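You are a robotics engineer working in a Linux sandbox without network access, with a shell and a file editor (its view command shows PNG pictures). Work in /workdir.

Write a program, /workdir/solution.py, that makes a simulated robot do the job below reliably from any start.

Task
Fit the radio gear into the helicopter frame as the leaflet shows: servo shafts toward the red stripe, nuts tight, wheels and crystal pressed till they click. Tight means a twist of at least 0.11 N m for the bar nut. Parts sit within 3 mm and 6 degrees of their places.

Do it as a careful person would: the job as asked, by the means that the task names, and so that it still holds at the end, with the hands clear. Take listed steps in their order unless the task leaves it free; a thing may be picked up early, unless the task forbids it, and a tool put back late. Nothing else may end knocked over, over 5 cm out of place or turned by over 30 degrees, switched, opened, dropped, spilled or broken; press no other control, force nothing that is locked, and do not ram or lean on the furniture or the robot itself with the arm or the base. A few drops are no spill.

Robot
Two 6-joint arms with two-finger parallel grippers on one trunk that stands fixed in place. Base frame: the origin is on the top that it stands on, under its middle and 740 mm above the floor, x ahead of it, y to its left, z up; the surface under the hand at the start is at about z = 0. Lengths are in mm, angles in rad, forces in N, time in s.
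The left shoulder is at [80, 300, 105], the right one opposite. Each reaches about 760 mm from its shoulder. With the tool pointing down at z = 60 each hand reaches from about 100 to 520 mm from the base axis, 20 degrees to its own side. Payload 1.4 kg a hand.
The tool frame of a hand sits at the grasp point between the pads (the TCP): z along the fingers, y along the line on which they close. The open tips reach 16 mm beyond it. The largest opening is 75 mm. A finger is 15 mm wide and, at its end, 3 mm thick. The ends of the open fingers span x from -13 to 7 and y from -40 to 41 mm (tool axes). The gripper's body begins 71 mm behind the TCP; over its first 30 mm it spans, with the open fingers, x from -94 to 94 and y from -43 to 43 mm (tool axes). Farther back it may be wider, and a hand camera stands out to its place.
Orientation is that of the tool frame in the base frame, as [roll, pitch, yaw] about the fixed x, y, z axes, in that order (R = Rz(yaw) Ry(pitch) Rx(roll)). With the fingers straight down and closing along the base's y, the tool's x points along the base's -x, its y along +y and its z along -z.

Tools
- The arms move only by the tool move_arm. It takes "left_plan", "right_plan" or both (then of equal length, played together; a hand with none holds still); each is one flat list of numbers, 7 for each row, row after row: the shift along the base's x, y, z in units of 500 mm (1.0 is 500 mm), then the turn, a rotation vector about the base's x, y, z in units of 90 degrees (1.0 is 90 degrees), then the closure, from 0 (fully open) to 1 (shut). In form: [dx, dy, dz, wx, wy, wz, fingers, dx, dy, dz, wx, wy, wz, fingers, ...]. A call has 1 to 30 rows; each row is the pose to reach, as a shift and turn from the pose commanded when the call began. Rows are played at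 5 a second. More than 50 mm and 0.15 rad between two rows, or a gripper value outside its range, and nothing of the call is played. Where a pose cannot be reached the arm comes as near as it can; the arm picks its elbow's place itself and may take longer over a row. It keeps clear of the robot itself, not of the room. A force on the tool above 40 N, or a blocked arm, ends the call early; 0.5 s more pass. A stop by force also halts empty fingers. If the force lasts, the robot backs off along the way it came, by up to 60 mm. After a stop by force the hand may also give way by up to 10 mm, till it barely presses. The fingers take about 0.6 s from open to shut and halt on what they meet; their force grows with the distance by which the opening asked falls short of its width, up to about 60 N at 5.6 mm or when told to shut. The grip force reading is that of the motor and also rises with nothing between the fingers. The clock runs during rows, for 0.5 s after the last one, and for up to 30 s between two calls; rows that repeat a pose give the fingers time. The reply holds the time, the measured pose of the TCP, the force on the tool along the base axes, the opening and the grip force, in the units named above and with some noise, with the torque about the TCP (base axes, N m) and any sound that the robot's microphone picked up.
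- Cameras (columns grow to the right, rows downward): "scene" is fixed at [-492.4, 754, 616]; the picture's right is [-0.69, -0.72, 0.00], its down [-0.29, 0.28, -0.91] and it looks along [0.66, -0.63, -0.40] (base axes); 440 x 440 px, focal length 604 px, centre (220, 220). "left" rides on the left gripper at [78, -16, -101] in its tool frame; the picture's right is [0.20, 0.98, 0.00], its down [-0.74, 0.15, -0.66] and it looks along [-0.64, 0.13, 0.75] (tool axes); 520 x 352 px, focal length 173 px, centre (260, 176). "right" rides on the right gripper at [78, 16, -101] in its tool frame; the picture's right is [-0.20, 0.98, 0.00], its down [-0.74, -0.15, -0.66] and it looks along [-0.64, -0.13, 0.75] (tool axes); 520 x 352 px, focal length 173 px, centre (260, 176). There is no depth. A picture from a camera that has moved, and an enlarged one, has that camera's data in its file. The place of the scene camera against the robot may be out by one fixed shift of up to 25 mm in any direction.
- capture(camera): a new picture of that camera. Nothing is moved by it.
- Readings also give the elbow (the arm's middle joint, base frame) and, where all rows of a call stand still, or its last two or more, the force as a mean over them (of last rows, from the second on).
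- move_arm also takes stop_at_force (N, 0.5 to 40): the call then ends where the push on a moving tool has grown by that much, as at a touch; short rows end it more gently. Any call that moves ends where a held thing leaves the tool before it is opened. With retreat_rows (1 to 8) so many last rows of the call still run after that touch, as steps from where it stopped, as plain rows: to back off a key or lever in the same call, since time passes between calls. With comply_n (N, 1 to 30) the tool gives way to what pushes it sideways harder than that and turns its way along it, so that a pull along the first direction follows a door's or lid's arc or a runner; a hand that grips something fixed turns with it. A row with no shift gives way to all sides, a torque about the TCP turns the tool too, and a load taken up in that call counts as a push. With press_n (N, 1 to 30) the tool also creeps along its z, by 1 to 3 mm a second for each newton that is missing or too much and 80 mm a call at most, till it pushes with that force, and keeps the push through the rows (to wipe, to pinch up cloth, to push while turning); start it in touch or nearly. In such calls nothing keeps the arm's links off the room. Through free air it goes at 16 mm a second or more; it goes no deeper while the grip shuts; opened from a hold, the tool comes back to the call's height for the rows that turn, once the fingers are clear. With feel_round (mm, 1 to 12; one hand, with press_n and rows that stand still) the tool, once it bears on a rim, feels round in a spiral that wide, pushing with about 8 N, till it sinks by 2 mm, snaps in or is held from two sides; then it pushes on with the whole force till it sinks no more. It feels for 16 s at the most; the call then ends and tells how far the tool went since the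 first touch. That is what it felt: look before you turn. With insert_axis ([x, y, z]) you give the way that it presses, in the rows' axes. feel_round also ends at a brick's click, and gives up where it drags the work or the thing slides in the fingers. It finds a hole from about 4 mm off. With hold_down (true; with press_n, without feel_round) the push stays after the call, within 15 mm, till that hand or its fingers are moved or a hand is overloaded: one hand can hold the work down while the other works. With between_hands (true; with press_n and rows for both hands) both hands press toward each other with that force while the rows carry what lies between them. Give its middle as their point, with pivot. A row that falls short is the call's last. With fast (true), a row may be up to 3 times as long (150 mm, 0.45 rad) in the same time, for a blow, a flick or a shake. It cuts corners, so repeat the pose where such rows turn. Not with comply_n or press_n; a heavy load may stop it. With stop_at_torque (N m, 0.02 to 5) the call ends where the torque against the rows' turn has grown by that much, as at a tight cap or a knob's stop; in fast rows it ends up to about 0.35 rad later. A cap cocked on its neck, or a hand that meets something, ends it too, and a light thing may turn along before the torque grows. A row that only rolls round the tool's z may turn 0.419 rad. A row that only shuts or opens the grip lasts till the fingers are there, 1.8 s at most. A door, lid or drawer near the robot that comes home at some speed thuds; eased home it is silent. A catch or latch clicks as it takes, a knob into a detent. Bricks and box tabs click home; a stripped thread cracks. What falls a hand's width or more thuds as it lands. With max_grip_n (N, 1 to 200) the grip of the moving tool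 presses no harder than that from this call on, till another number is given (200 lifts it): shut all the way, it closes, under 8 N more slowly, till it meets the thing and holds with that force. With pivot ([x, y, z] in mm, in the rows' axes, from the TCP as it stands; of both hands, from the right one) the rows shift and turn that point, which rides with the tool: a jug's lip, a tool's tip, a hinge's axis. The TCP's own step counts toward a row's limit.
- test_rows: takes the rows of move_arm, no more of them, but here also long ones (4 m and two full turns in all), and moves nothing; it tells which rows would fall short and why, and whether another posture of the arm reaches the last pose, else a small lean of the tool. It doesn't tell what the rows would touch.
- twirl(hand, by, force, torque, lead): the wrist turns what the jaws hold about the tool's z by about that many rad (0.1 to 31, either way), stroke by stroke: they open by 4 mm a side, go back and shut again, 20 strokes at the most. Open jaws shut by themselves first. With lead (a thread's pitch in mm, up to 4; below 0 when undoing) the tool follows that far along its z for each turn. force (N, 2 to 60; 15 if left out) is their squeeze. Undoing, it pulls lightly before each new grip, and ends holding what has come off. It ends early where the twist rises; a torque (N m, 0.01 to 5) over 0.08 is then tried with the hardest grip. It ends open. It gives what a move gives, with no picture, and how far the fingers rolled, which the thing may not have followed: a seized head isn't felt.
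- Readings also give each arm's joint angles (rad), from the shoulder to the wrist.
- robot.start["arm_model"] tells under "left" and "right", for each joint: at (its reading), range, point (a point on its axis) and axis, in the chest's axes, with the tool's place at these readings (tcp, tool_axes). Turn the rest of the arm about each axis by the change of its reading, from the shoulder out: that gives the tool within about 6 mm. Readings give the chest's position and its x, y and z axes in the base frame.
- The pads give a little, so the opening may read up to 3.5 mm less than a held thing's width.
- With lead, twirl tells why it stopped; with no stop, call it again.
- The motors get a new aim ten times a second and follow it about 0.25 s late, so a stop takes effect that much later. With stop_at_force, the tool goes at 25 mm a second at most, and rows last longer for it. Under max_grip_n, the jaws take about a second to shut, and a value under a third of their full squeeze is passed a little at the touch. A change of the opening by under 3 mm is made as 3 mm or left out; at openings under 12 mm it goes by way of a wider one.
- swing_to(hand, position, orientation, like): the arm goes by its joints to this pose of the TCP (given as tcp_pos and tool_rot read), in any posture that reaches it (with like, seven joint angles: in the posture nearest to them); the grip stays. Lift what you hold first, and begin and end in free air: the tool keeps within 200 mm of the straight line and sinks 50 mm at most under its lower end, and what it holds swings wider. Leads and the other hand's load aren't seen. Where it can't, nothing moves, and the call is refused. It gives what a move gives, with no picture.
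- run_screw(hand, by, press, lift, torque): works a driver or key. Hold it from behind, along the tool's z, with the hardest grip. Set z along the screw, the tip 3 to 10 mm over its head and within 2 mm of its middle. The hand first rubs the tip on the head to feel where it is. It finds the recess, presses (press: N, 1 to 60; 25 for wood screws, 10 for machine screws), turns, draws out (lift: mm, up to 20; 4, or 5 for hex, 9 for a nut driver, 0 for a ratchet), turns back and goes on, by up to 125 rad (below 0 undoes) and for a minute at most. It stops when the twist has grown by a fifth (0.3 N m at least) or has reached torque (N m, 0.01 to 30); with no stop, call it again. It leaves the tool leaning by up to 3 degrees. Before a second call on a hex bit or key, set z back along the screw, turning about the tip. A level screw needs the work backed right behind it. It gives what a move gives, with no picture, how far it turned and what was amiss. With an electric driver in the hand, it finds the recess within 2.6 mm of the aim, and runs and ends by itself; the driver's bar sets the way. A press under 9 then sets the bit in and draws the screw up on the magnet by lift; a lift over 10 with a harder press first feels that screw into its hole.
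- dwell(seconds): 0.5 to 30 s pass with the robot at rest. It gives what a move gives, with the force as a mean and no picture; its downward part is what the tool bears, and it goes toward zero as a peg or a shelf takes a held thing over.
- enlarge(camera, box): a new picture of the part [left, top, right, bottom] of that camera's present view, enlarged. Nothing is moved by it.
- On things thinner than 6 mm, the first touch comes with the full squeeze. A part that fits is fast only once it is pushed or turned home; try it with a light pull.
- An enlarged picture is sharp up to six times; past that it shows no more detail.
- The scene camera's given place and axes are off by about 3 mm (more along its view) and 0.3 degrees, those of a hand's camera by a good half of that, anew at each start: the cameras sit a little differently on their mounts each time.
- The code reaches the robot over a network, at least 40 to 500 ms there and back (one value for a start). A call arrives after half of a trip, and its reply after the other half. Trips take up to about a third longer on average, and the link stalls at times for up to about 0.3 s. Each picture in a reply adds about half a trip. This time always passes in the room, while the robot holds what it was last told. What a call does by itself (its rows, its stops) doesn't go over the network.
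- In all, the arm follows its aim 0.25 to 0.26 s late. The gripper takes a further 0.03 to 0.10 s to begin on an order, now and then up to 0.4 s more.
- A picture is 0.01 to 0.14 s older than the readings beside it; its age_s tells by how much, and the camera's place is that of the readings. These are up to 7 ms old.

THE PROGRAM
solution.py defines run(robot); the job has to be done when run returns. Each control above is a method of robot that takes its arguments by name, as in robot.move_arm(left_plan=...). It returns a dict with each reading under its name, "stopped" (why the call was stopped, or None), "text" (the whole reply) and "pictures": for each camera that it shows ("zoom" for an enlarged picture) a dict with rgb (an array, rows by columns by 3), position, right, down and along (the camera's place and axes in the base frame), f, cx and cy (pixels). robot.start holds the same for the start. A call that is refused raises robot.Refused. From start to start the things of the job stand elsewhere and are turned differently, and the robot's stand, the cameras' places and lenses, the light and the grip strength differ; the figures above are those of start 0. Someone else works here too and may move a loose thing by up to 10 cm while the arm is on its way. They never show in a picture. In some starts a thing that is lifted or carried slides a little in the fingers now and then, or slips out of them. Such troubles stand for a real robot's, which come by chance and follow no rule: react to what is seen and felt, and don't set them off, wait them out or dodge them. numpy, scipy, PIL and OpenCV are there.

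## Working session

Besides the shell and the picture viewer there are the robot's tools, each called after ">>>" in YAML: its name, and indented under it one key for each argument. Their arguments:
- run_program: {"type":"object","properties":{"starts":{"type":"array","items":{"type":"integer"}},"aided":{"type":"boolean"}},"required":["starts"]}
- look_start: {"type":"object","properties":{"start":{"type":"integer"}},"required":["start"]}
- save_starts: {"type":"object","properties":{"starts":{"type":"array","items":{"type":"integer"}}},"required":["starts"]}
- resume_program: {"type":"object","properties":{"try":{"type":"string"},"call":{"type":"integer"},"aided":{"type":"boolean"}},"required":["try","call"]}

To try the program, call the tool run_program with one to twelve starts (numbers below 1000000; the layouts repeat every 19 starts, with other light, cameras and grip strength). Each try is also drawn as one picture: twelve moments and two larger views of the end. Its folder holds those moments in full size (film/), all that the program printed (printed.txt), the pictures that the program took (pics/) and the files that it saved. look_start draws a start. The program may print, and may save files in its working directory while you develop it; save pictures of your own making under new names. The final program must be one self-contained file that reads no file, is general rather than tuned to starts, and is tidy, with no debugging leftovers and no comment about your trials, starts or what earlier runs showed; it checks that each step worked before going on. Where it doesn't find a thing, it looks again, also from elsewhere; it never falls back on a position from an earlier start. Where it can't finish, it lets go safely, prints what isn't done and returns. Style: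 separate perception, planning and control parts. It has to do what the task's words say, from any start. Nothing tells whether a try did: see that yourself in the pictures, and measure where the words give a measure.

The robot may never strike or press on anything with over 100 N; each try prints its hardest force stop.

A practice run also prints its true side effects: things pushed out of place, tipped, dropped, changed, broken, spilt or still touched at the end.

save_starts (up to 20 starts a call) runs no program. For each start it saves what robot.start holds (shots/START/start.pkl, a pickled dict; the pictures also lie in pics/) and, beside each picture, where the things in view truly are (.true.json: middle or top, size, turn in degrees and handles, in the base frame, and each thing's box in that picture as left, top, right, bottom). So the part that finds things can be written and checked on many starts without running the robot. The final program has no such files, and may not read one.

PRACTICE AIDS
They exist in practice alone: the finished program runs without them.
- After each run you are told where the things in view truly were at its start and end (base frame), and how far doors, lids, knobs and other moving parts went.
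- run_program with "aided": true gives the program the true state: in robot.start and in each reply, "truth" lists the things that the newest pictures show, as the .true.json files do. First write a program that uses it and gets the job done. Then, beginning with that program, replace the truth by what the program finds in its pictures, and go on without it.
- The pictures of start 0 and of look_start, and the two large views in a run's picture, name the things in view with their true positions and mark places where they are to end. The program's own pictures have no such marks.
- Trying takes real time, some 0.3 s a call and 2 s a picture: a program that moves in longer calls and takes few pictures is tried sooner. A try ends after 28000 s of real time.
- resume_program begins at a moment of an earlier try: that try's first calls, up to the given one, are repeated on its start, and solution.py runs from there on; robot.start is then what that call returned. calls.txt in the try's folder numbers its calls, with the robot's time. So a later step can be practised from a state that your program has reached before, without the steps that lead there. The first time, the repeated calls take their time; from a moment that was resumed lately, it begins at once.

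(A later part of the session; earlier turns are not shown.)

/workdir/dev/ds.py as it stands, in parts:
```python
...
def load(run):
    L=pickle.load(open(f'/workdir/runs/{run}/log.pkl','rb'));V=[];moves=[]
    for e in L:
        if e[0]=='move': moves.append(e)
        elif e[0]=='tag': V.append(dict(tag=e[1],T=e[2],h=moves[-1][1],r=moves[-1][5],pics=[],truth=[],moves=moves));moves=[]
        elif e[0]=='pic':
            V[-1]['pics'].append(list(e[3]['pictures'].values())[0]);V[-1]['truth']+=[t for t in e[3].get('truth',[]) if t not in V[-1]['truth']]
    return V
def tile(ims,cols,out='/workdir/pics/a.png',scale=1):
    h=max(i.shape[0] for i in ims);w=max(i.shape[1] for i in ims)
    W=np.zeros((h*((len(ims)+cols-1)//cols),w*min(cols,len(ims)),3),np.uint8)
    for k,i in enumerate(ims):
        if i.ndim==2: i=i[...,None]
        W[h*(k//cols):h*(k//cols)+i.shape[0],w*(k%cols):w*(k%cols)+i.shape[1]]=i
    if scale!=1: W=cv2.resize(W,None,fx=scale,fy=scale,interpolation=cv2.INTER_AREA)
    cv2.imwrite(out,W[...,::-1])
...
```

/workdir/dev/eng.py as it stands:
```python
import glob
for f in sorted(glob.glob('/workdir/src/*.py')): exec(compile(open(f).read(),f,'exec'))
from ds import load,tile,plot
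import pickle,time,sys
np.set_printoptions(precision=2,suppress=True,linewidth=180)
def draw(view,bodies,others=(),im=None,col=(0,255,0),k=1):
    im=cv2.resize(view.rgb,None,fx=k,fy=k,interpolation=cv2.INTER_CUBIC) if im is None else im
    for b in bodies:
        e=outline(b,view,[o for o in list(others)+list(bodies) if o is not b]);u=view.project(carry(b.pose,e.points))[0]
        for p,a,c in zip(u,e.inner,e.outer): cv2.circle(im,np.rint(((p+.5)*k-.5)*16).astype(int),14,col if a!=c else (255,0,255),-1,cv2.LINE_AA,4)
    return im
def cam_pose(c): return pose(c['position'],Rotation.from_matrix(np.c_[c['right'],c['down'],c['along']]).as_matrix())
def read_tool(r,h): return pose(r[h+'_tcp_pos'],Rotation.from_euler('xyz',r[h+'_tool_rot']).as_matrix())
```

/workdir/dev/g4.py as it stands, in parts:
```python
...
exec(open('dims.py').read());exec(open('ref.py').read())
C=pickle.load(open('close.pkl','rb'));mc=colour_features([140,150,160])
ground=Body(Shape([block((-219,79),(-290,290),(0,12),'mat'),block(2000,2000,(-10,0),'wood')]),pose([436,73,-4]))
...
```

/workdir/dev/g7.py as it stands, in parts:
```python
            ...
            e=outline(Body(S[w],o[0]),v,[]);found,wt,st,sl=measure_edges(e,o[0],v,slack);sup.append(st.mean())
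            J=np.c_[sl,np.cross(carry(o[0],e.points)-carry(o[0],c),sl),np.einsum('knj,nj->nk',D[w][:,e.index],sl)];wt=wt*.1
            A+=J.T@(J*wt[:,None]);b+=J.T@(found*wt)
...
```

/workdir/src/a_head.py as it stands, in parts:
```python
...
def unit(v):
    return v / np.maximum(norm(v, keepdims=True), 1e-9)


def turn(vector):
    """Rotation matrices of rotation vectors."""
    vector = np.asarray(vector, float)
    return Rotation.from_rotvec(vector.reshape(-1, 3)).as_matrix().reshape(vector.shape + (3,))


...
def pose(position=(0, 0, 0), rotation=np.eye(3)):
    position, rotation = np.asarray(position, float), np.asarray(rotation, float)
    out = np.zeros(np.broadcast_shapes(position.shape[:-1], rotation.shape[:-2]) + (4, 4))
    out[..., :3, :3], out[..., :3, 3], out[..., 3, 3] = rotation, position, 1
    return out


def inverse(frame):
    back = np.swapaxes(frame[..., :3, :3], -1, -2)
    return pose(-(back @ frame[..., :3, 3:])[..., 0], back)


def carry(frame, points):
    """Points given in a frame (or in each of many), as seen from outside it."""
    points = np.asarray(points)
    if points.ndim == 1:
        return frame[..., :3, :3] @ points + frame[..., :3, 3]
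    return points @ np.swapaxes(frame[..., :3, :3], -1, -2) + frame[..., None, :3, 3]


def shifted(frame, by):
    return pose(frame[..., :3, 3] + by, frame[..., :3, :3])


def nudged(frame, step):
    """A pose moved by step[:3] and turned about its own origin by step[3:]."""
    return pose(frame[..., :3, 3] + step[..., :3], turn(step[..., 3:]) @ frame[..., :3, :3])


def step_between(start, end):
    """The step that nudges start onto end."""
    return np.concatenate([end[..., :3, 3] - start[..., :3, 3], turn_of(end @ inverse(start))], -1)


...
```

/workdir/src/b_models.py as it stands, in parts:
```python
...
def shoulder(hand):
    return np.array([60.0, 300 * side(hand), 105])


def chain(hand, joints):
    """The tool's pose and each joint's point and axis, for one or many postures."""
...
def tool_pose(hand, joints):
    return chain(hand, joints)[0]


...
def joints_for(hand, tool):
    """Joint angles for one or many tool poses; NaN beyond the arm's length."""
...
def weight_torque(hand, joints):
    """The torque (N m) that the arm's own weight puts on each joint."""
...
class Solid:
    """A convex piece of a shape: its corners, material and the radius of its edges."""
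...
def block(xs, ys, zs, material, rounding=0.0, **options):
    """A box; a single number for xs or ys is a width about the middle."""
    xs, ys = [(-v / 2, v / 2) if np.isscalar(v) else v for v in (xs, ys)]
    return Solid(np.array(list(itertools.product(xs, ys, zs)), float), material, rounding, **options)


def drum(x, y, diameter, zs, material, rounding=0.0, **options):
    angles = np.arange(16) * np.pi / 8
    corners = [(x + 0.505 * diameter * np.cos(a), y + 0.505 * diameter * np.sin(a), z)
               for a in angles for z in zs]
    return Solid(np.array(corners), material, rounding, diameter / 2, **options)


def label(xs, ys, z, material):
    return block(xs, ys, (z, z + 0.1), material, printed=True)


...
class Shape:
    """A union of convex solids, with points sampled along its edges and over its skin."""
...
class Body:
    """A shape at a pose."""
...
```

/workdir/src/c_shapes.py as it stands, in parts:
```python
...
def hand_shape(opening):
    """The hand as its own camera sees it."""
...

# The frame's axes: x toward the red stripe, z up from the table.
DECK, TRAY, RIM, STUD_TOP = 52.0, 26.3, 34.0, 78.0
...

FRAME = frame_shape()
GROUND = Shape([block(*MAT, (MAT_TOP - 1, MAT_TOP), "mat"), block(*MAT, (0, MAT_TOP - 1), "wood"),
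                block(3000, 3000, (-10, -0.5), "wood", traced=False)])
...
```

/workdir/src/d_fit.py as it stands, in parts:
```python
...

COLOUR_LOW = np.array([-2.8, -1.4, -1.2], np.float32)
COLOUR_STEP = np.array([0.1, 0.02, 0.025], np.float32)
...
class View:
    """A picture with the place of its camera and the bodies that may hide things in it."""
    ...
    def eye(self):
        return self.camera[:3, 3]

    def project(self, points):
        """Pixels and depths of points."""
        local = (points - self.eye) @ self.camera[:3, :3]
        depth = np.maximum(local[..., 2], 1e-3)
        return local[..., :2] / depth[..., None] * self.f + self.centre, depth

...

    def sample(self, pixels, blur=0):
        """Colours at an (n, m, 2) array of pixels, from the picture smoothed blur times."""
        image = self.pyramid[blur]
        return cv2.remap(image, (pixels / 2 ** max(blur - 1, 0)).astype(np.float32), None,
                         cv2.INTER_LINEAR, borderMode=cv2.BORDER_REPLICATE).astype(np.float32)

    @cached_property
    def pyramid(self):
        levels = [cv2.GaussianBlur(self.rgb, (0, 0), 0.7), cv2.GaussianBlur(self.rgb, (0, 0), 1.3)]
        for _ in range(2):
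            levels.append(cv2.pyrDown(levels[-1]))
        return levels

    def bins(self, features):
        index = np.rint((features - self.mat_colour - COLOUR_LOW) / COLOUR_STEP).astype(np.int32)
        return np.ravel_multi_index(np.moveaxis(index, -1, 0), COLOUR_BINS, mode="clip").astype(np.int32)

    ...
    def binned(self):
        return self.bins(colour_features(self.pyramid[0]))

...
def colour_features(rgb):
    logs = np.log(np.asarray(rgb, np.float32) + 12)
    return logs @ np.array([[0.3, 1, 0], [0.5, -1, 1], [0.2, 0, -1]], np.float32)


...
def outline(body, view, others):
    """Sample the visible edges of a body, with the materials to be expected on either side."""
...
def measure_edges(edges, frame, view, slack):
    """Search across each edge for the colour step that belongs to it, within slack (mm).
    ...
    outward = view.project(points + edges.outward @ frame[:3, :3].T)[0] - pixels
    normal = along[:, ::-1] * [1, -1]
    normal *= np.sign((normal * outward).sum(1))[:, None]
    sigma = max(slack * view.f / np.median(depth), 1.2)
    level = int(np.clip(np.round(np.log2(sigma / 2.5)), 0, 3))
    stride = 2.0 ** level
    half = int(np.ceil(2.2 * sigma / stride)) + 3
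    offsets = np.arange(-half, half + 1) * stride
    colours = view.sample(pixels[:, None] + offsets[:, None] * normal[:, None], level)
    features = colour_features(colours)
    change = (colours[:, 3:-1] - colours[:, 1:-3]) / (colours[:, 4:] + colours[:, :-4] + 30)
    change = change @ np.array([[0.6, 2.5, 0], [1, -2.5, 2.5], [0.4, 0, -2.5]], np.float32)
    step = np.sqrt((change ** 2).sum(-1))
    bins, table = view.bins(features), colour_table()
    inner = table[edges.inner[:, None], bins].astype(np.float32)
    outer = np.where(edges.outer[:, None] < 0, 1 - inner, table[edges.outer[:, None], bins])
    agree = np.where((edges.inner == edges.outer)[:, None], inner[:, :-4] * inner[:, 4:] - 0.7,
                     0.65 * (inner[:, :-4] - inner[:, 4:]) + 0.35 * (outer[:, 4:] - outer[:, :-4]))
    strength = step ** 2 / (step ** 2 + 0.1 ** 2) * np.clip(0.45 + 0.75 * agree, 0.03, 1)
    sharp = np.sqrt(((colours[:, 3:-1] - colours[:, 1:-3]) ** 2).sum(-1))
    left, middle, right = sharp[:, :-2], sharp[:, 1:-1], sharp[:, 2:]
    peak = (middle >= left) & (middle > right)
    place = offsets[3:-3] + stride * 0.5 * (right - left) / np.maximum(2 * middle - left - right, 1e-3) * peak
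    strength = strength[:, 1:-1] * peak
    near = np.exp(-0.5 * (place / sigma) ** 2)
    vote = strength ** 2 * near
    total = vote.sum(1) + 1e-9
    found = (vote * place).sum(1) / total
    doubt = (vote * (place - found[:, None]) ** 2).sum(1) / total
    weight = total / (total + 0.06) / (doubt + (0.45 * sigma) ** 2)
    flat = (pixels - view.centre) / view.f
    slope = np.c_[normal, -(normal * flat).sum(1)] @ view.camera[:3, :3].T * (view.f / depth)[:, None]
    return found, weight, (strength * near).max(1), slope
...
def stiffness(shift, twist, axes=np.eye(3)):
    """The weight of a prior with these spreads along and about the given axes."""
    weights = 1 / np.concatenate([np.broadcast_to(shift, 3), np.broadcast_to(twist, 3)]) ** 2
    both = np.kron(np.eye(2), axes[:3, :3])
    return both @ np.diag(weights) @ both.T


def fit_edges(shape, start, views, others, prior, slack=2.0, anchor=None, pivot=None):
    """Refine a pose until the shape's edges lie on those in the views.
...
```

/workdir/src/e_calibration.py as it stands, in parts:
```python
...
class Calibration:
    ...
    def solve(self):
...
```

```bash
cd /workdir/dev && cat > i3.py <<'E'
from eng import *
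mc=colour_features([140,150,160]);O=pickle.load(open('cal7.pkl','rb'));s=9
V=load('007_start%d'%s);F,E,M,S,FF,C=O[s];ims=[]
for v,(q,m) in zip(V,C):
    h=v['h'];tool=tool_pose(h,q);cam=tool@m;hs=hand_shape(round(v['r'][h+'_width']));res=[]
    for k in (.98,.99,1,1.01,1.02):
        ws=[View({**p,'f':p['f']*k},cam,mc) for p in v['pics'][1:]]
        for w in ws: w.blockers=[Body(hs,tool)]
        f=fit_edges(FRAME,F,ws,[Body(GROUND,shifted(F,-8*Z))],stiffness(8,.03),3);res.append(round(f.support,3))
        if k==1:
            g=fit_edges(FRAME,f.pose,ws,[Body(GROUND,shifted(F,-8*Z))],stiffness(8,.03),1);g=fit_edges(FRAME,g.pose,ws,[Body(GROUND,shifted(F,-8*Z))],stiffness(8,.03),1)
            d=step_between(f.pose,g.pose)*[1,1,1,1e3,1e3,1e3];ims+=[draw(w,[Body(FRAME,g.pose)],k=1.7) for w in ws[:2]]
    print(h,res,f.count,d,v['pics'][1]['f'])
tile([ims[k] for k in (2,3,8,9)],2)
E
python3 i3.py
```

```text
right [0.873, 0.876, 0.875, 0.876, 0.873] 1732 [ 0.01 -0.01  0.02 -0.04 -0.1  -0.06] 346.1
right [0.851, 0.859, 0.874, 0.875, 0.875] 1242 [ 0.   -0.01  0.01 -0.21 -0.06 -0.01] 346.1
right [0.791, 0.794, 0.795, 0.796, 0.798] 1087 [-0.02 -0.    0.02  0.02 -0.05  0.07] 346.1
right [0.861, 0.865, 0.865, 0.873, 0.862] 1480 [-0.01 -0.01  0.03 -0.28  0.23 -0.02] 346.1
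right [0.63, 0.644, 0.732, 0.652, 0.546] 58 [-0.12 -0.11 -0.53 -2.38  0.46  0.65] 346.1
right [0.0, 0.0, 0.0, 0.0, 0.0] 0 [0. 0. 0. 0. 0. 0.] 346.1
right [0.838, 0.84, 0.841, 0.838, 0.833] 388 [ 0.09  0.03 -0.11  1.07  0.18  0.95] 346.1
right [0.87, 0.872, 0.865, 0.864, 0.861] 1491 [ 0.    0.   -0.    0.02  0.    0.01] 346.1
left [0.868, 0.87, 0.874, 0.877, 0.88] 1421 [ 0.01  0.    0.01  0.07  0.22 -0.18] 346.1
left [0.844, 0.854, 0.866, 0.881, 0.888] 1494 [ 0.06  0.03 -0.12  0.68 -0.4   0.31] 346.1
left [0.814, 0.817, 0.814, 0.814, 0.813] 1082 [-0.01  0.    0.01  0.06  0.07  0.02] 346.1
left [0.88, 0.879, 0.876, 0.879, 0.877] 1486 [ 0.01 -0.   -0.01 -0.05 -0.04 -0.01] 346.1
left [0.921, 0.922, 0.925, 0.926, 0.881] 450 [ 0.   -0.15  0.07 -2.22  0.13 -0.18] 346.1
left [0.854, 0.853, 0.854, 0.852, 0.855] 1476 [-0.07  0.07  0.1   0.19  0.57 -0.06] 346.1
```

View /workdir/pics/a.png

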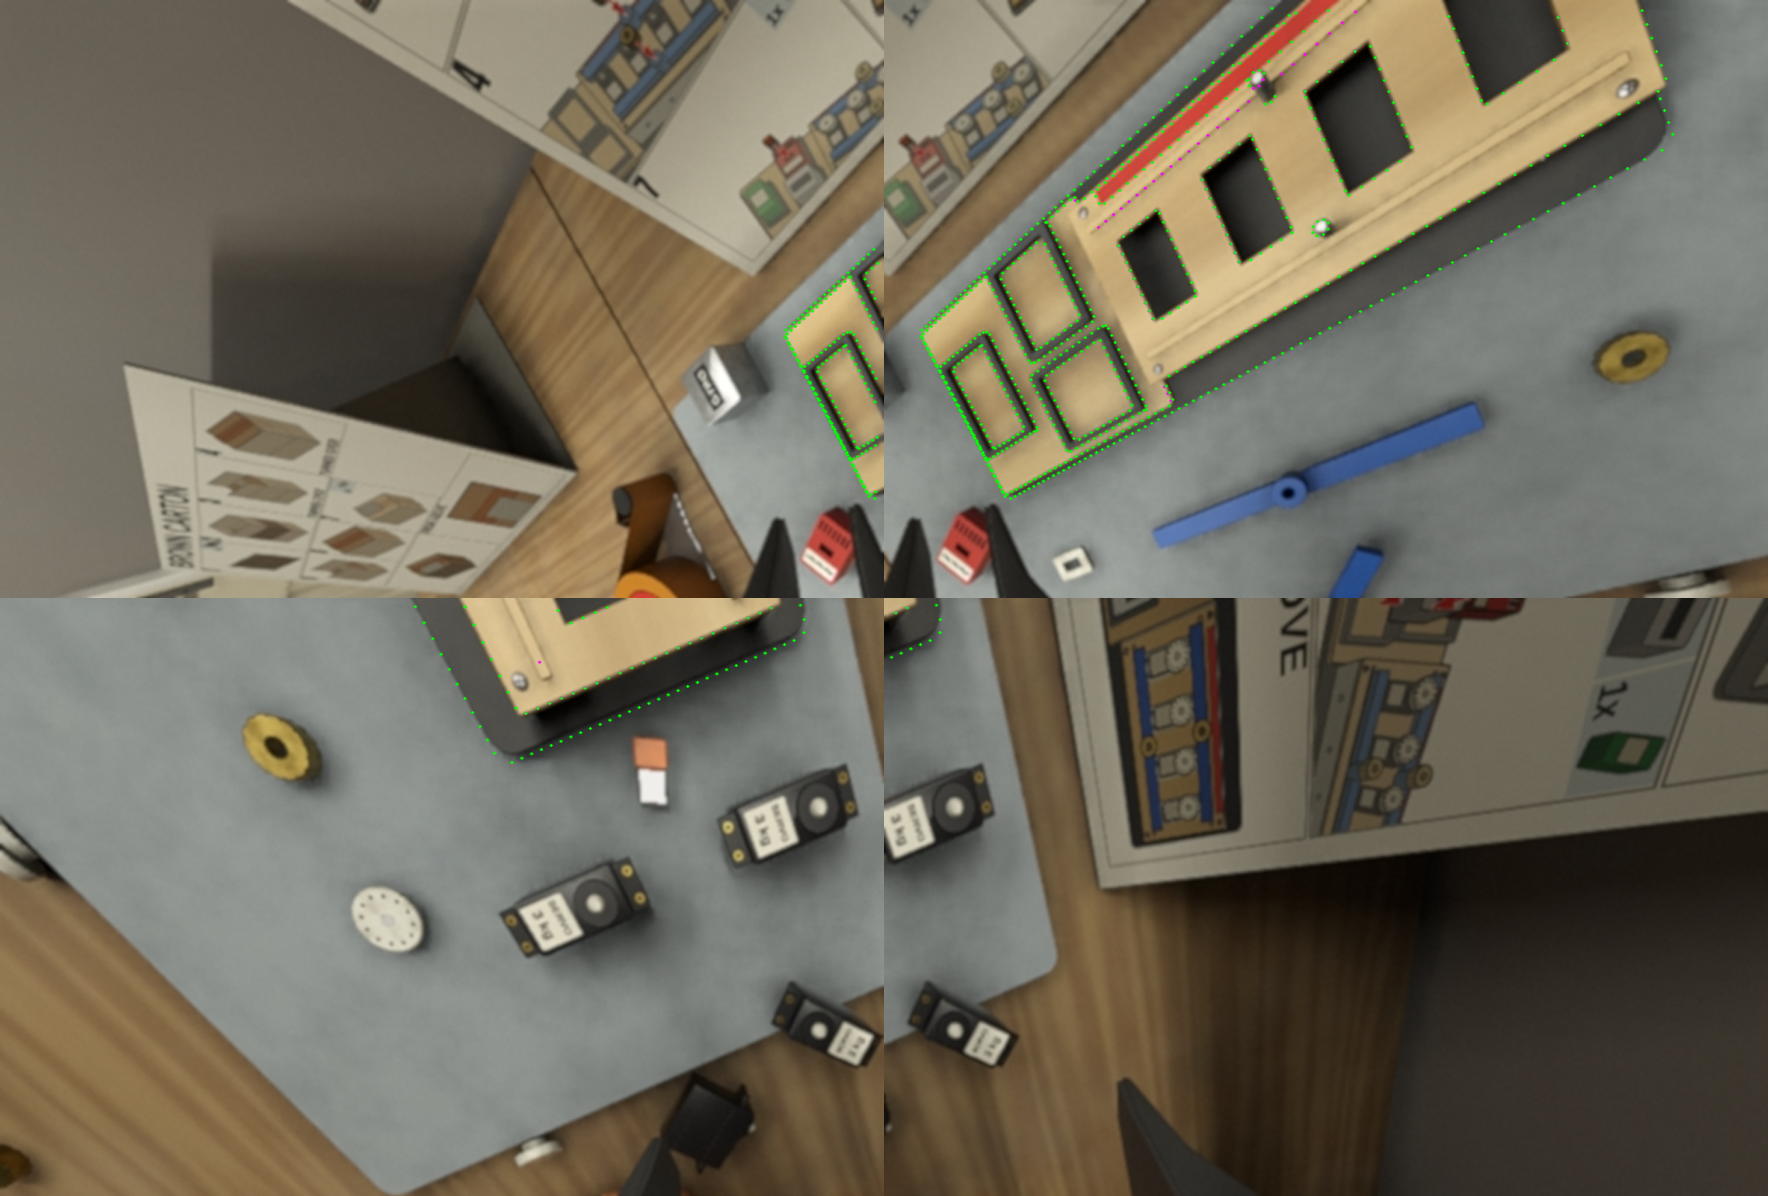

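```bash
cd /workdir/dev && cat > i4.py <<'E'
from eng import *
from scipy.spatial import cKDTree
mc=colour_features([140,150,160]);O=pickle.load(open('cal7.pkl','rb'));obs=[]
P0=dict(dx=90,d0=-145,d1=25,slx=40.7,sly=20.7,st0=37.2,st1=44,base=23,b0=12,floor=26.3,rim=34,rw=3.7,by=122,rx=29.1,ry=64,gx=-29,fx=115.5,fy0=26.7,fy1=146.6,basex=123,basey=299,gap=1.7,top=78,studx=27.5,dt=.2)
def fb(p):
    p=type('P',(),p);sheet=(52-p.dt,52)
    cuts=[p.d0]+[y+w*p.sly/2 for _,y in SLOTS[::-1] for w in(-1,1)]+[p.d1]
    c=[(a*(p.basex/2-u),b*(p.basey/2-9+u),z) for a in(1,-1) for b in(1,-1) for u in(0,9) for z in(p.b0,p.base)]
    S=[Solid(np.array(c),'black',.3),block(p.fx,(p.fy0,p.fy1),(p.base,p.floor),'ply'),block(86,(-144,24),(23,48),'black',traced=False)]
    S+=[block(p.slx,cuts[k:k+2],sheet,'ply') for k in range(0,10,2)]
    for w in(-1,1):
        S+=[drum(w*p.studx,-60,5,(52,p.top),'silver',.5),block((w*p.slx/2,w*p.dx/2),(p.d0,p.d1),sheet,'ply')]
        for x,y,a,b in ((0,p.by,56,29),(p.rx,p.ry,46,32),(p.gx,p.ry,40,40)):
            a=(a+p.gap)/2;b=(b+p.gap)/2
            S+=[block((x+w*a,x+w*(a+p.rw)),(y-b-p.rw,y+b+p.rw),(p.floor,p.rim),'black'),block((x-a,x+a),(y+w*b,y+w*(b+p.rw)),(p.floor,p.rim),'black')]
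    return Shape(S+[label((p.st0,p.st1),(-130,10),52,'red')],4)
for s in (2,7,9,12,13,16):
    V=load('007_start%d'%s);F,E,M,S,FF,C=O[s]
    for v,(q,m) in zip(V,C):
        h=v['h'];tool=tool_pose(h,q);cam=tool@m;hs=hand_shape(round(v['r'][h+'_width']))
        ws=[View(p,cam,mc) for p in v['pics'][1:]]
        for w in ws: w.blockers=[Body(hs,tool)]
        f=fit_edges(FRAME,F,ws,[Body(GROUND,shifted(F,-8*Z))],stiffness(8,.03),3)
        if f.count>900 and f.support>.75: obs.append([ws,f.pose,(s,h)])
for k,c in enumerate(pickle.load(open('close.pkl','rb'))):
    if c['T'][0]==430:
        vs=[View(p,cam,mc) for p,cam in zip(c['pics'],c['cams'])]
        f=max((fit_edges(FRAME,pose([436+a,73+b,-1]),vs,[],stiffness(3,.01),3) for a,b in ((0,0),(4,0),(0,4),(-4,0),(0,-4))),key=lambda f:f.support);obs.append([vs,f.pose,(18,c['h'])])
free=list(P0);P=dict(P0);keys=list(dict.fromkeys(o[2] for o in obs));B=np.zeros((len(keys),4));n=len(free);prior=stiffness(8,.03)
for slack in (.5,.3,.2,.2,.2,.2):
    S=fb(P);D=[]
    for k in free:
        e=fb({**P,k:P[k]+.01}).edges;e=e[cKDTree(e).query(S.edges)[1]];D.append(np.clip((e-S.edges)[:,:3]/.01,-1.1,1.1))
    D=np.array(D);N=n+B.size;H=np.diag(np.r_[np.ones(n)/2,np.tile([4,4,4,1e3],len(keys))]);g=np.zeros(N);back=[];rms=[]
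    for o in obs:
        i=keys.index(o[2]);c=carry(o[1],S.middle);A=np.zeros((10+n,)*2);b=np.zeros(10+n);A[:6,:6]+=prior
        for v in o[0]:
            e=outline(Body(S,o[1]),v,[Body(GROUND,shifted(o[1],-1*Z))])
            if len(e.points)<4: continue
            found,wt,st,sl=measure_edges(e,o[1],v,slack);Pw=carry(o[1],e.points);u,dep=v.project(Pw);nr=unit((sl@v.camera[:3,:3])[:,:2])
            col=v.sample(u[:,None]+np.array([-2,2])[:,None]*nr[:,None]).mean(-1);pol=np.tanh(np.log((col[:,0]+10)/(col[:,1]+10)))
            Jb=np.c_[pol,nr,(nr*(u-v.centre)).sum(1)];found=found-Jb@B[i]
            J=np.c_[sl,np.cross(Pw-c,sl),np.einsum('knj,nj->nk',D[:,e.index]@o[1][:3,:3].T,sl),Jb];wt=wt*.1/(1+(found/.5)**2)
            A+=J.T@(J*wt[:,None]);b+=J.T@(found*wt);rms.append(np.median(np.abs(found[st>.3])) if (st>.3).any() else .2)
        K=np.linalg.solve(A[:6,:6],A[:6,6:]);ix=np.r_[:n,n+4*i:n+4*i+4];H[np.ix_(ix,ix)]+=A[6:,6:]-A[6:,:6]@K;g[ix]+=b[6:]-K.T@b[:6];back.append((o,np.linalg.solve(A[:6,:6],b[:6]),K,ix))
    dx=np.linalg.solve(H,g);B+=dx[n:].reshape(-1,4)
    for k,d in zip(free,dx): P[k]+=d
    P['dt']=max(P['dt'],.1)
    for o,x,K,ix in back: o[1]=nudged(o[1]@pose(S.middle),x-K@dx[ix])@pose(-S.middle)
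    print(np.mean(rms))
print(' '.join('%s=%.2f'%(k,P[k]) for k in free))
for k,b in zip(keys,B): print(k,b*[1,1,1,100])
E
time python3 i4.py
```

```text
0.23510174748285828
0.17707400275958948
0.16429557522782284
0.1581310369405876
0.15349609864919053
0.15023677842305314
dx=89.73 d0=-144.66 d1=25.02 slx=41.10 sly=21.07 st0=37.05 st1=43.96 base=19.83 b0=14.52 floor=26.25 rim=33.68 rw=4.23 by=121.97 rx=29.10 ry=63.91 gx=-28.97 fx=115.30 fy0=26.39 fy1=145.72 basex=124.56 basey=300.53 gap=1.30 top=77.45 studx=27.50 dt=0.10
(2, 'right') [ 0.57  0.1  -0.03 -0.  ]
(2, 'left') [ 0.55 -0.14 -0.1   0.17]
(7, 'right') [ 0.26  0.02 -0.09 -0.12]
(7, 'left') [ 0.62 -0.11 -0.21  0.11]
(9, 'right') [0.78 0.03 0.09 0.08]
(9, 'left') [ 0.27 -0.16 -0.06  0.13]
(12, 'right') [ 0.61 -0.01 -0.02 -0.07]
(12, 'left') [ 0.7  -0.41 -0.24  0.18]
(13, 'right') [ 0.24 -0.06 -0.11 -0.22]
(13, 'left') [ 0.42  0.09 -0.05 -0.06]
(16, 'right') [ 0.42 -0.04 -0.14  0.23]
(16, 'left') [ 0.43 -0.01 -0.25 -0.07]
(18, 'right') [ 0.77 -0.14 -0.04  0.08]
(18, 'left') [ 0.49  0.02  0.02 -0.22]
real	0m15.664s
user	0m15.262s
sys	0m0.384s
```

```bash
cd /workdir && python3 - <<'E'
s=open('src/d_fit.py').read()
a=s.index("    def sample(self");b=s.index("    def bins(self")
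s=s[:a]+'''    def sample(self, pixels, blur=0):
        """The light (0 to 1) at an (n, m, 2) array of pixels, from the picture smoothed blur times."""
        return cv2.remap(self.pyramid[blur], (pixels / 2 ** max(blur - 1, 0)).astype(np.float32), None,
                         cv2.INTER_LINEAR, borderMode=cv2.BORDER_REPLICATE) / np.float32(65535)

    @cached_property
    def pyramid(self):
        light = ((np.arange(256) / 255) ** GAMMA * 65535).astype(np.uint16)[self.rgb]
        levels = [cv2.GaussianBlur(light, (0, 0), 0.7), cv2.GaussianBlur(light, (0, 0), 1.3)]
        for _ in range(2):
            levels.append(cv2.pyrDown(levels[-1]))
        return levels

'''+s[b:]
s=s.replace("colour_features(self.pyramid[0])","colour_features(cv2.GaussianBlur(self.rgb, (0, 0), 0.7))")
s=s.replace("COLOUR_LOW =","GAMMA = 2.2\nCOLOUR_LOW =",1)
s=s.replace("""    colours = view.sample(pixels[:, None] + offsets[:, None] * normal[:, None], level)
""","""    light = view.sample(pixels[:, None] + offsets[:, None] * normal[:, None], level)
    colours = 255 * light ** np.float32(1 / GAMMA)
""").replace("((colours[:, 3:-1] - colours[:, 1:-3]) ** 2).sum(-1))","((light[:, 3:-1] - light[:, 1:-3]) ** 2).sum(-1))").replace("2 * middle - left - right, 1e-3","2 * middle - left - right, 1e-7")
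open('src/d_fit.py','w').write(s)
E
cd dev && sed -i 's/col=v.sample(\(.*\)).mean(-1);pol/col=255*v.sample(\1).mean(-1)**.4545;pol/; s/base=23,b0=12/base=19,b0=13/; s/for slack in (.5,.3,.2,.2,.2,.2)/for slack in (.7,.5,.5,.3,.2,.2,.2,.2,.2,.2,.2)/' i4.py && cat >> i4.py <<'E'
S=fb(P);tile([draw(obs[k][0][j],[Body(S,obs[k][1])],[Body(GROUND,shifted(obs[k][1],-Z))],k=1.6) for k,j in ((-1,2),(-2,2),(-4,2),(-7,2))],2)
E
python3 i4.py | tail -16
```

```text
0.13866155103291958
dx=89.72 d0=-144.64 d1=25.02 slx=41.15 sly=21.11 st0=37.03 st1=44.74 base=19.59 b0=14.64 floor=26.20 rim=33.77 rw=4.18 by=121.97 rx=29.10 ry=63.92 gx=-28.97 fx=115.47 fy0=26.39 fy1=145.74 basex=124.56 basey=300.64 gap=1.33 top=77.53 studx=27.52 dt=0.10
(2, 'right') [ 0.31  0.11 -0.01  0.02]
(2, 'left') [ 0.34 -0.1  -0.07  0.22]
(7, 'right') [ 0.2   0.07 -0.09 -0.15]
(7, 'left') [ 0.24 -0.07 -0.2   0.1 ]
(9, 'right') [ 0.21 -0.03  0.16  0.13]
(9, 'left') [ 0.25 -0.1  -0.07  0.08]
(12, 'right') [ 0.2   0.01  0.01 -0.01]
(12, 'left') [ 0.27 -0.37 -0.22  0.14]
(13, 'right') [ 0.2  -0.07 -0.04 -0.18]
(13, 'left') [ 0.24  0.13 -0.06 -0.09]
(16, 'right') [ 0.2   0.04 -0.15  0.3 ]
(16, 'left') [ 0.24  0.04 -0.21 -0.09]
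(18, 'right') [ 0.23 -0.18 -0.07 -0.08]
(18, 'left') [ 0.25 -0.03 -0.04 -0.11]
```

View /workdir/pics/a.png

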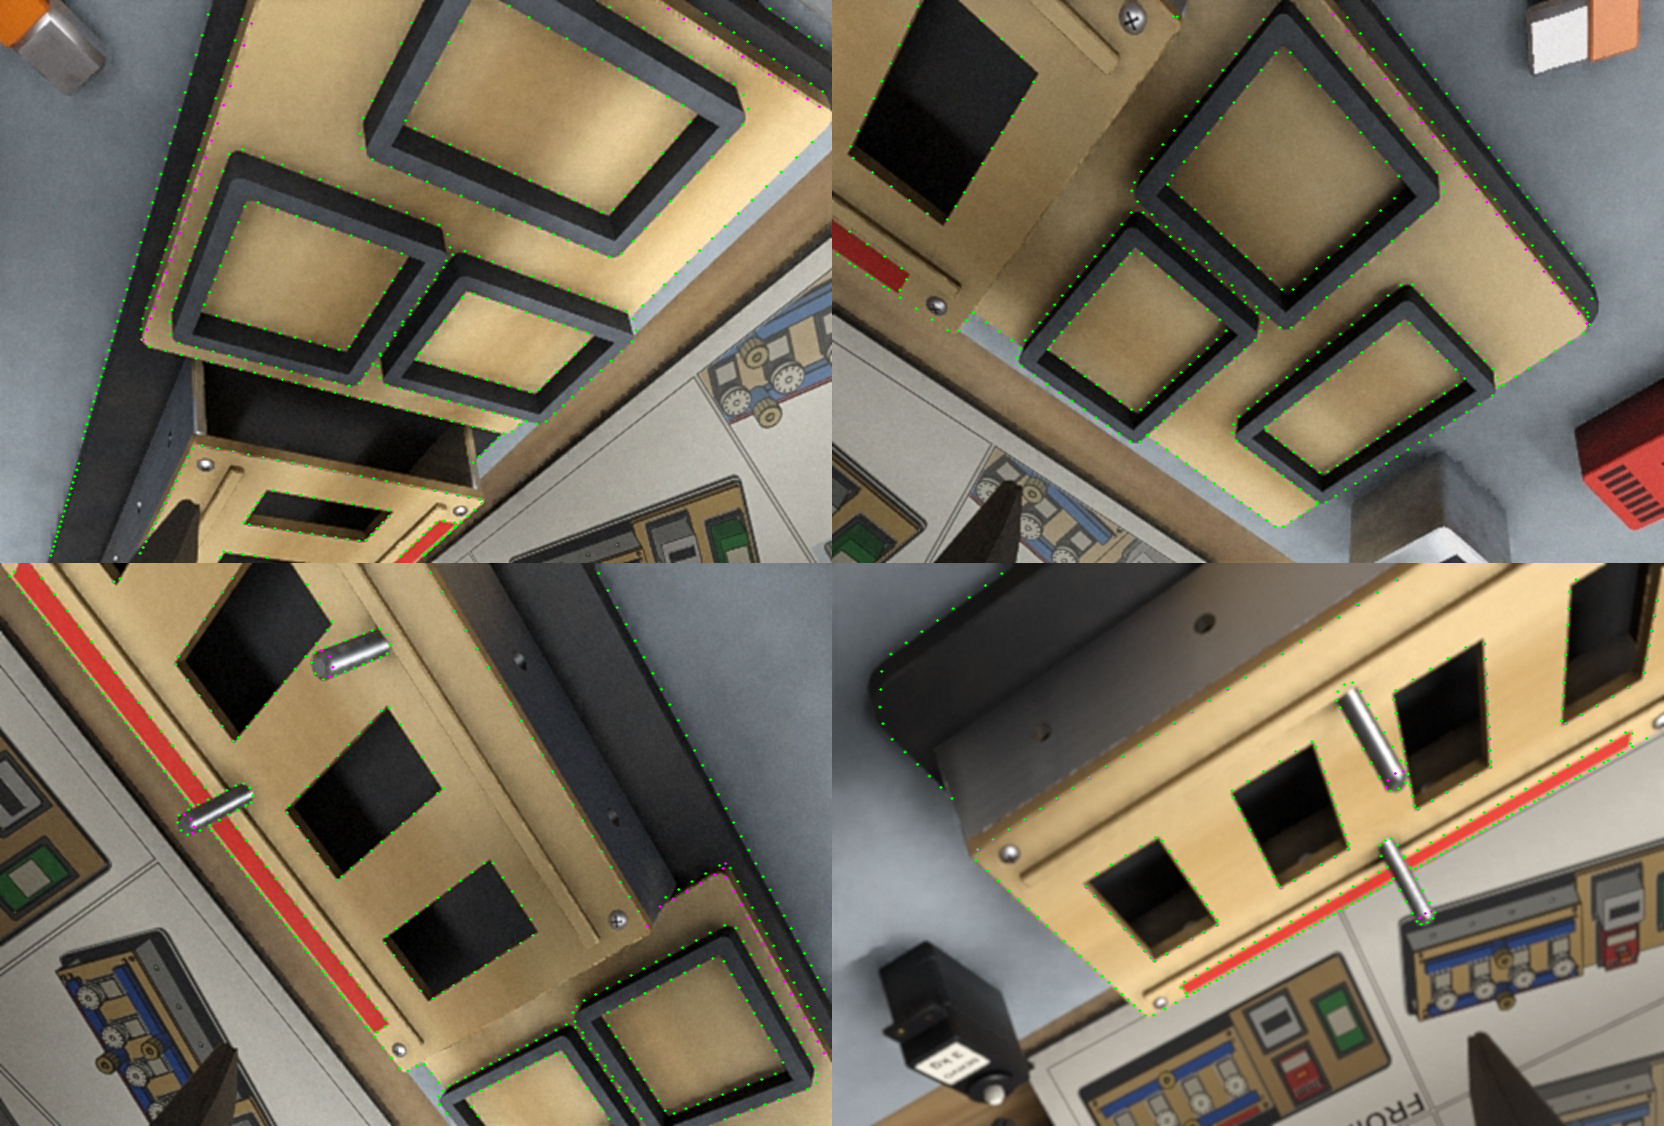

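```bash
cd /workdir && python3 - <<'E'
s=open('src/c_shapes.py').read()
a=s.index("# The frame's axes");b=s.index("FRAME = frame_shape()")
s=s[:a]+'''# The world's axes are those of the helicopter frame: x toward the red stripe, z up from the table.
DECK, TRAY, RIM, STUD_TOP = 52.0, 26.1, 33.9, 78.0
SLOTS = [(0, y) for y in (0, -40, -80, -120)]
STUDS = [(27.5, -60), (-27.5, -60)]
POCKETS = {"receiver": (29, 64, 47.5, 33.5), "gyro": (-29, 64, 41.5, 41.5), "battery": (0, 122, 57.5, 30.5)}
MAT = ((-219, 79), (-290, 290))


def frame_shape():
    sheet = (DECK - 0.1, DECK)
    cuts = [-144.8] + [y + way * 10.5 for _, y in SLOTS[::-1] for way in (-1, 1)] + [25]
    solids = [block(124, 300, (MAT_TOP, 19), "black", traced=False),
              block(88, (-144, 24), (19, DECK - 3), "black", traced=False),
              block(115.6, (26.2, 145.9), (23, TRAY), "ply")]
    solids += [block(41, cuts[k:k + 2], sheet, "ply") for k in range(0, len(cuts), 2)]
    solids += [drum(x, y, 5, (DECK, STUD_TOP), "silver", 1.2) for x, y in STUDS]
    for way in (-1, 1):
        solids += [block((way * 20.5, way * 44.9), (-144.8, 25), sheet, "ply"),
                   block((way * 30, way * 34), (-136, 16), (DECK, DECK + 2.5), "ply", traced=False)]
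        for x, y, length, width in POCKETS.values():
            a, b, wall = length / 2, width / 2, 4
            solids += [block((x + way * a, x + way * (a + wall)), (y - b - wall, y + b + wall), (TRAY, RIM), "black"),
                       block((x - a, x + a), (y + way * b, y + way * (b + wall)), (TRAY, RIM), "black")]
    return Shape(solids + [label((37, 44), (-130, 10), DECK, "red")], 4)


'''+s[b:]
open('src/c_shapes.py','w').write(s)
s=open('src/d_fit.py').read()
s=s.replace("GAMMA = 2.2\n","GAMMA = 2.2\nBLOOM = 0.17  # pixels by which a bright area spreads into a dark one\n")
s=s.replace("    strength = strength[:, 1:-1] * peak\n","    place += BLOOM * np.tanh(features[:, 5:-1, 0] - features[:, 1:-5, 0])\n    strength = strength[:, 1:-1] * peak\n")
open('src/d_fit.py','w').write(s)
E
cat > src/e_calibration.py <<'E'
# ======================================================================================
# Perception: where a hand truly is
# ======================================================================================

JOINT_STIFFNESS = np.array([80, 80, 80, 10, 10, 10.])
PLAY_TORQUE = 0.3


class Calibration:
    """Learns from pictures how an arm's readings relate to its true posture in the world.

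    Each joint has an offset, play and flex, the camera sits a little off its mount, and the
    arm stands somewhere beside the helicopter frame, which serves as the gauge.
    """
    MEAN = np.r_[np.zeros(6), np.full(6, -0.0027), -0.0007 * np.array([0, 1, 1, 3, 3, 3]), np.zeros(6)]
    SPREAD = np.r_[[0.001, 0.008, 0.008, 0.06, 0.06, 0.06], np.full(6, 0.0008),
                   0.0003 * np.array([1, 1, 1, 5, 5, 5]), [1.5] * 3, [0.003] * 3]
    BASE_SPREAD = np.array([100, 100, 5, 0.003, 0.003, 1])
    JOINT_NOISE = np.array([4, 4, 4, 8, 8, 8]) * 1e-4

    def __init__(self, hand, nominal_mount):
        self.hand, self.nominal_mount = hand, nominal_mount
        self.errors = self.MEAN.copy()
        self.base = np.eye(4)
        self.finger_fits, self.sightings = [], []

    @property
    def mount(self):
        return nudged(self.nominal_mount, self.errors[18:])

    def terms(self, joints, lag):
        """What multiplies each joint's offset, play and flex, given how far it trails its aim."""
        torque = JOINT_STIFFNESS * lag - weight_torque(self.hand, joints)
        return np.array([np.ones(6), np.tanh(torque / PLAY_TORQUE), torque])

    def correction(self, terms):
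        """True joint angles less read ones."""
        return (terms * self.errors[:18].reshape(3, 6)).sum(-2)

    def tool(self, joints):
        """The tool's pose in the world for true joint angles."""
        return self.base @ tool_pose(self.hand, joints)

    def joints(self, tool):
        """The true joint angles for a pose of the tool in the world."""
        return joints_for(self.hand, inverse(self.base) @ tool)

    def jacobian(self, joints, point):
        return np.kron(np.eye(2), self.base[:3, :3]) @ jacobian(self.hand, joints, carry(inverse(self.base), point))

    def add_fingers(self, mount, information):
        """Take in the camera's pose on the hand, as a picture of the fingers gives it."""
        blur = np.linalg.inv(information + 1e-6 * np.eye(6)) + np.linalg.inv(stiffness(0.3, 0.001))
        self.finger_fits.append((step_between(self.nominal_mount, mount), np.linalg.inv(blur)))
        self.solve()

    def add_frame(self, joints, lag, camera, fit):
        """Take in a fit of the frame to views that had this camera pose and these readings."""
        seen = fit.pose @ pose(FRAME.middle)
        arm = self.jacobian(joints, seen[:3, 3]) * self.JOINT_NOISE
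        blur = 4 * np.linalg.inv(fit.information + 1e-6 * np.eye(6)) + np.linalg.inv(stiffness(0.15, 0.002))
        self.sightings.append((joints, self.terms(joints, lag), inverse(camera) @ seen, np.linalg.inv(blur + arm @ arm.T)))
        self.solve()

    def solve(self):
        foot = pose(shoulder(self.hand))
        for _ in range(4):
            weight = np.diag(np.r_[self.SPREAD, self.BASE_SPREAD] ** -2.0)
            pull = weight @ np.r_[self.MEAN - self.errors, (foot - self.base @ foot)[2, 3] * Z,
                                  np.cross(self.base[:3, 2], Z)]
            for offset, certainty in self.finger_fits:
                weight[18:24, 18:24] += certainty
                pull[18:24] += certainty @ (offset - self.errors[18:])
            if self.sightings:
                rows, miss, weights = self.mismatch()
                weight += np.einsum("nij,nkj->ik", rows @ weights, rows)
                pull += np.einsum("nij,nj->i", rows @ weights, miss)
            step = np.linalg.solve(weight, pull)
            self.errors += step[:24]
            self.base = nudged(self.base @ foot, step[24:]) @ inverse(foot)

    def mismatch(self):
        """For each sighting: how the unknowns move it, how far it is off, and its robust weight."""
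        joints, terms, seen, weights = map(np.array, zip(*self.sightings))
        tool, points, axes = chain(self.hand, joints + self.correction(terms))
        tool, points, axes = self.base @ tool, carry(self.base, points), axes @ self.base[:3, :3].T
        camera = tool @ self.mount
        seen = camera @ seen

        def turning(about, through):
            return np.concatenate([np.cross(about, seen[:, None, :3, 3] - through), about], -1)

        def free(directions, through):
            return np.concatenate([np.concatenate([directions, 0 * directions], -1), turning(directions, through)], 1)

        rows = np.concatenate([(turning(axes, points)[:, None] * terms[..., None]).reshape(-1, 18, 6),
                               free(np.swapaxes(tool[:, :3, :3], 1, 2), camera[:, None, :3, 3]),
                               free(np.tile(np.eye(3), (len(seen), 1, 1)), points[:, :1])], 1)
        miss = step_between(seen, pose(FRAME.middle))
        misfit = np.einsum("ni,nij,nj->n", miss, weights, miss)
        return rows, miss, weights / (1 + misfit / 30)[:, None, None] ** 0.7


E
cd dev && cat > i1.py <<'E'
from eng import *
mc=colour_features([140,150,160]);FP={1:(380,68),17:(380,168),11:(430,118),16:(430,168),10:(430,268),13:(430,268)}
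out={};ims=[];R=[];E=[]
for s in (1,2,5,7,9,10,11,12,13,15,16,17):
    V=load('007_start%d'%s);cals={};sup=[]
    for v in V:
        h=v['h'];m=v['moves'][-1]
        if h not in cals: cals[h]=Calibration(h,inverse(read_tool(v['r'],h))@cam_pose(v['pics'][0]));cals[h].base=pose([-x for x in FP.get(s,(430,68))]+[0])
        cal=cals[h];q=joints_for(h,cam_pose(v['pics'][1])@inverse(cal.nominal_mount));lag=joints_for(h,pose(m[2],m[3]))-q;v['q'],v['lag']=q,lag
        hs=hand_shape(round(v['r'][h+'_width']))
        if len(v['pics'])>3:
            w=View(v['pics'][3],cal.mount,mc);f=fit_edges(hs,np.eye(4),[w],[],stiffness(1.5,.003),1.5,pivot=w.eye)
            if f.support>.6: cal.add_fingers(inverse(f.pose)@w.camera,f.information)
        tool=cal.tool(q+cal.correction(cal.terms(q,lag)));cam=tool@cal.mount
        ws=[View(p,cam,mc) for p in v['pics'][1:]]
        for w in ws: w.blockers=[Body(hs,tool)]
        n=len(cal.sightings)
        G=[(a,b) for a in(-6,-3,0,3,6) for b in(-5,-2.5,0,2.5,5)] if n==0 else [(0,0),(1.5,0),(-1.5,0),(0,1.5),(0,-1.5),(3,0),(-3,0),(0,3),(0,-3)]
        fs=[]
        for a,b in G:
            F=cam@pose((0,0,0),turn(np.array([a,b,0])*DEG))@inverse(cam)
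            fs.append(fit_edges(FRAME,F,ws,[Body(GROUND,shifted(F,-8*Z))],stiffness(8,.03),5 if n<3 else 2.5))
            if fs[-1].support>.8: break
        f=max(fs,key=lambda f:f.support*f.count**.2);sup.append(round(f.support,2))
        if f.support>.7 and f.count>150: cal.add_frame(q,lag,cam,f)
    for h,cal in cals.items():
        if not cal.sightings: print(s,h,sup);continue
        e=cal.errors;m=cal.mismatch()[1];R.append(np.sqrt((m**2).mean(0))*[1,1,1,1e3,1e3,1e3]);ft=pose(shoulder(h));b=step_between(ft,pose([*FP.get(s,(430,68)),0])@cal.base@ft)*[1,1,1,57,57,57];E.append(np.r_[(e-cal.MEAN)/cal.SPREAD,b])
        print(s,h[0],len(m),e[1:6]*57.3,b,R[-1])
    out[s]=({h:vars(c) for h,c in cals.items()},[(v['q']+cals[v['h']].correction(cals[v['h']].terms(v['q'],v['lag']))) for v in V])
print(np.median(R,0));print(np.mean(E,0).reshape(5,6));print(np.std(E,0).reshape(5,6))
pickle.dump(out,open('cal7.pkl','wb'))
E
time python3 i1.py
```

```text
1 r 6 [-0.42  0.75 -1.1  -2.42 -8.02] [-2.92  3.05  2.47 -0.21 -0.35 -0.85] [2.08 1.29 1.84 5.44 4.15 3.32]
1 l 6 [-0.3  -0.19 -4.84  0.    0.07] [-20.53   1.69   3.19   0.02  -0.13  -0.21] [0.47 0.21 0.46 1.38 2.51 1.72]
2 r 6 [-0.63  0.33 -1.95  1.8  -0.41] [-7.51  2.01  0.17 -0.07 -0.31  0.7 ] [1.7  0.9  2.   5.69 4.   2.67]
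2 l 6 [-0.47  0.52  1.06 -2.09  0.15] [ 7.87 -2.13  1.38  0.21 -0.3  -0.87] [0.28 0.27 0.38 3.61 5.46 2.97]
5 r 6 [-0.58  0.03 -1.97  1.14  3.71] [-6.2  -1.74  0.64  0.04 -0.25  0.32] [1.1  0.88 1.89 6.01 5.45 2.64]
5 l 6 [ 0.07  0.11 -4.97  2.81  1.41] [-19.49   3.53   5.43   0.45  -0.32   0.64] [0.54 0.44 0.55 4.37 5.35 2.63]
7 r 6 [-0.41  0.38 -0.57  2.71 -1.09] [-0.77  3.96  0.79 -0.15 -0.43  0.38] [1.12 1.03 1.43 3.17 3.89 2.  ]
7 l 6 [-0.63  0.51  0.87 -1.38  0.29] [ 8.52 -2.85 -0.52  0.25 -0.35 -0.47] [0.39 0.28 0.65 6.3  6.36 2.24]
9 r 6 [-0.32 -0.71 -2.46 -0.12  0.91] [-11.86   1.55  -2.12  -0.27  -0.4   -0.02] [1.64 0.81 2.14 6.23 5.29 2.23]
9 l 6 [-0.4   0.27 -0.39 -0.59 -0.71] [ 1.03  0.    0.96  0.19 -0.24 -0.31] [0.26 0.24 0.34 2.43 4.85 2.01]
10 r 4 [ 0.12 -0.56 -5.71  1.45  2.05] [-28.27   3.25   1.61  -0.1   -0.07  -0.23] [0.61 0.64 0.58 3.07 2.   1.98]
10 l 7 [-0.74  0.28  0.06 -1.11 -3.18] [ 1.98  1.08 -0.24 -0.07 -0.17 -0.43] [0.25 0.33 0.24 3.89 7.51 0.69]
11 r 5 [-0.47 -0.61  2.98  0.91 -0.38] [11.93  2.68 -4.67 -0.22 -0.3   0.32] [0.43 0.37 0.42 0.77 3.69 0.58]
11 l 7 [-0.34 -0.11  1.25  0.66 -0.39] [ 5.68  0.67 -0.54  0.23 -0.18  0.28] [0.35 0.28 0.83 5.4  5.65 2.41]
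12 r 6 [-0.39  0.76 -0.45 -0.67  1.88] [-0.96 -1.16 -0.07 -0.22 -0.54 -0.25] [1.77 1.37 2.16 6.94 5.13 1.43]
12 l 6 [-0.32  0.11 -1.19  2.   -1.77] [-2.52  2.6   1.4   0.45 -0.38  0.49] [0.32 0.37 0.48 3.95 5.36 2.27]
13 r 5 [ 0.01 -0.3  -1.4   2.74  0.33] [-6.96  2.06  1.41 -0.12 -0.18  0.77] [0.61 0.64 0.59 3.28 2.43 1.56]
13 l 7 [-0.81  0.08  0.9  -0.61  1.52] [ 5.29 -3.03 -1.48  0.01 -0.19  0.  ] [0.24 0.5  0.69 6.46 5.12 1.97]
15 r 6 [-0.39 -0.07 -1.28  1.62 -2.38] [-3.62  3.73  0.85  0.01 -0.22  0.36] [0.85 0.68 1.22 4.14 3.01 1.6 ]
15 l 6 [-0.37  0.28 -4.04 -0.12 -3.64] [-14.4    3.32   3.09   0.26  -0.27  -0.28] [0.32 0.34 0.3  2.41 6.35 3.29]
16 r 5 [-0.62 -1.01  0.45 -2.15  0.3 ] [ 1.36 -1.   -5.58 -0.23 -0.41 -0.34] [0.49 0.31 0.73 1.39 5.23 1.54]
16 l 7 [-0.59 -0.02  3.75 -0.18  1.29] [15.43  0.52 -2.65  0.15 -0.03 -0.17] [0.27 0.29 0.74 4.3  5.49 1.81]
17 r 6 [ 0.01  0.01 -3.15  0.55  1.91] [-12.77  -1.25   1.78  -0.26  -0.49  -0.14] [0.47 0.55 0.6  1.68 5.31 1.93]
17 l 6 [-0.53 -0.36 -2.22 -2.09  3.01] [-8.32 -6.    0.74  0.02 -0.06 -0.36] [0.14 0.48 0.67 3.89 3.76 2.48]
[0.47 0.46 0.66 3.92 5.18 2.  ]
[[ 0.   -0.86  0.04 -0.32  0.06 -0.04]
 [-0.1   0.08 -0.    0.21  0.3  -0.03]
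 [-0.03  0.21  0.64  0.13  0.27 -0.02]
 [-0.05 -0.16 -0.23 -0.12  0.01  0.18]
 [-3.67  0.69  0.33  0.01 -0.27 -0.03]]
[[ 0.    0.52  0.96  0.68  0.46  0.7 ]
 [ 0.82  0.06  0.1   0.28  0.64  0.26]
 [ 0.18  0.41  0.39  0.7   0.54  0.16]
 [ 0.87  0.77  1.23  0.61  0.62  0.94]
 [10.43  2.55  2.37  0.21  0.13  0.45]]
real	0m31.199s
user	0m30.842s
sys	0m0.300s
```

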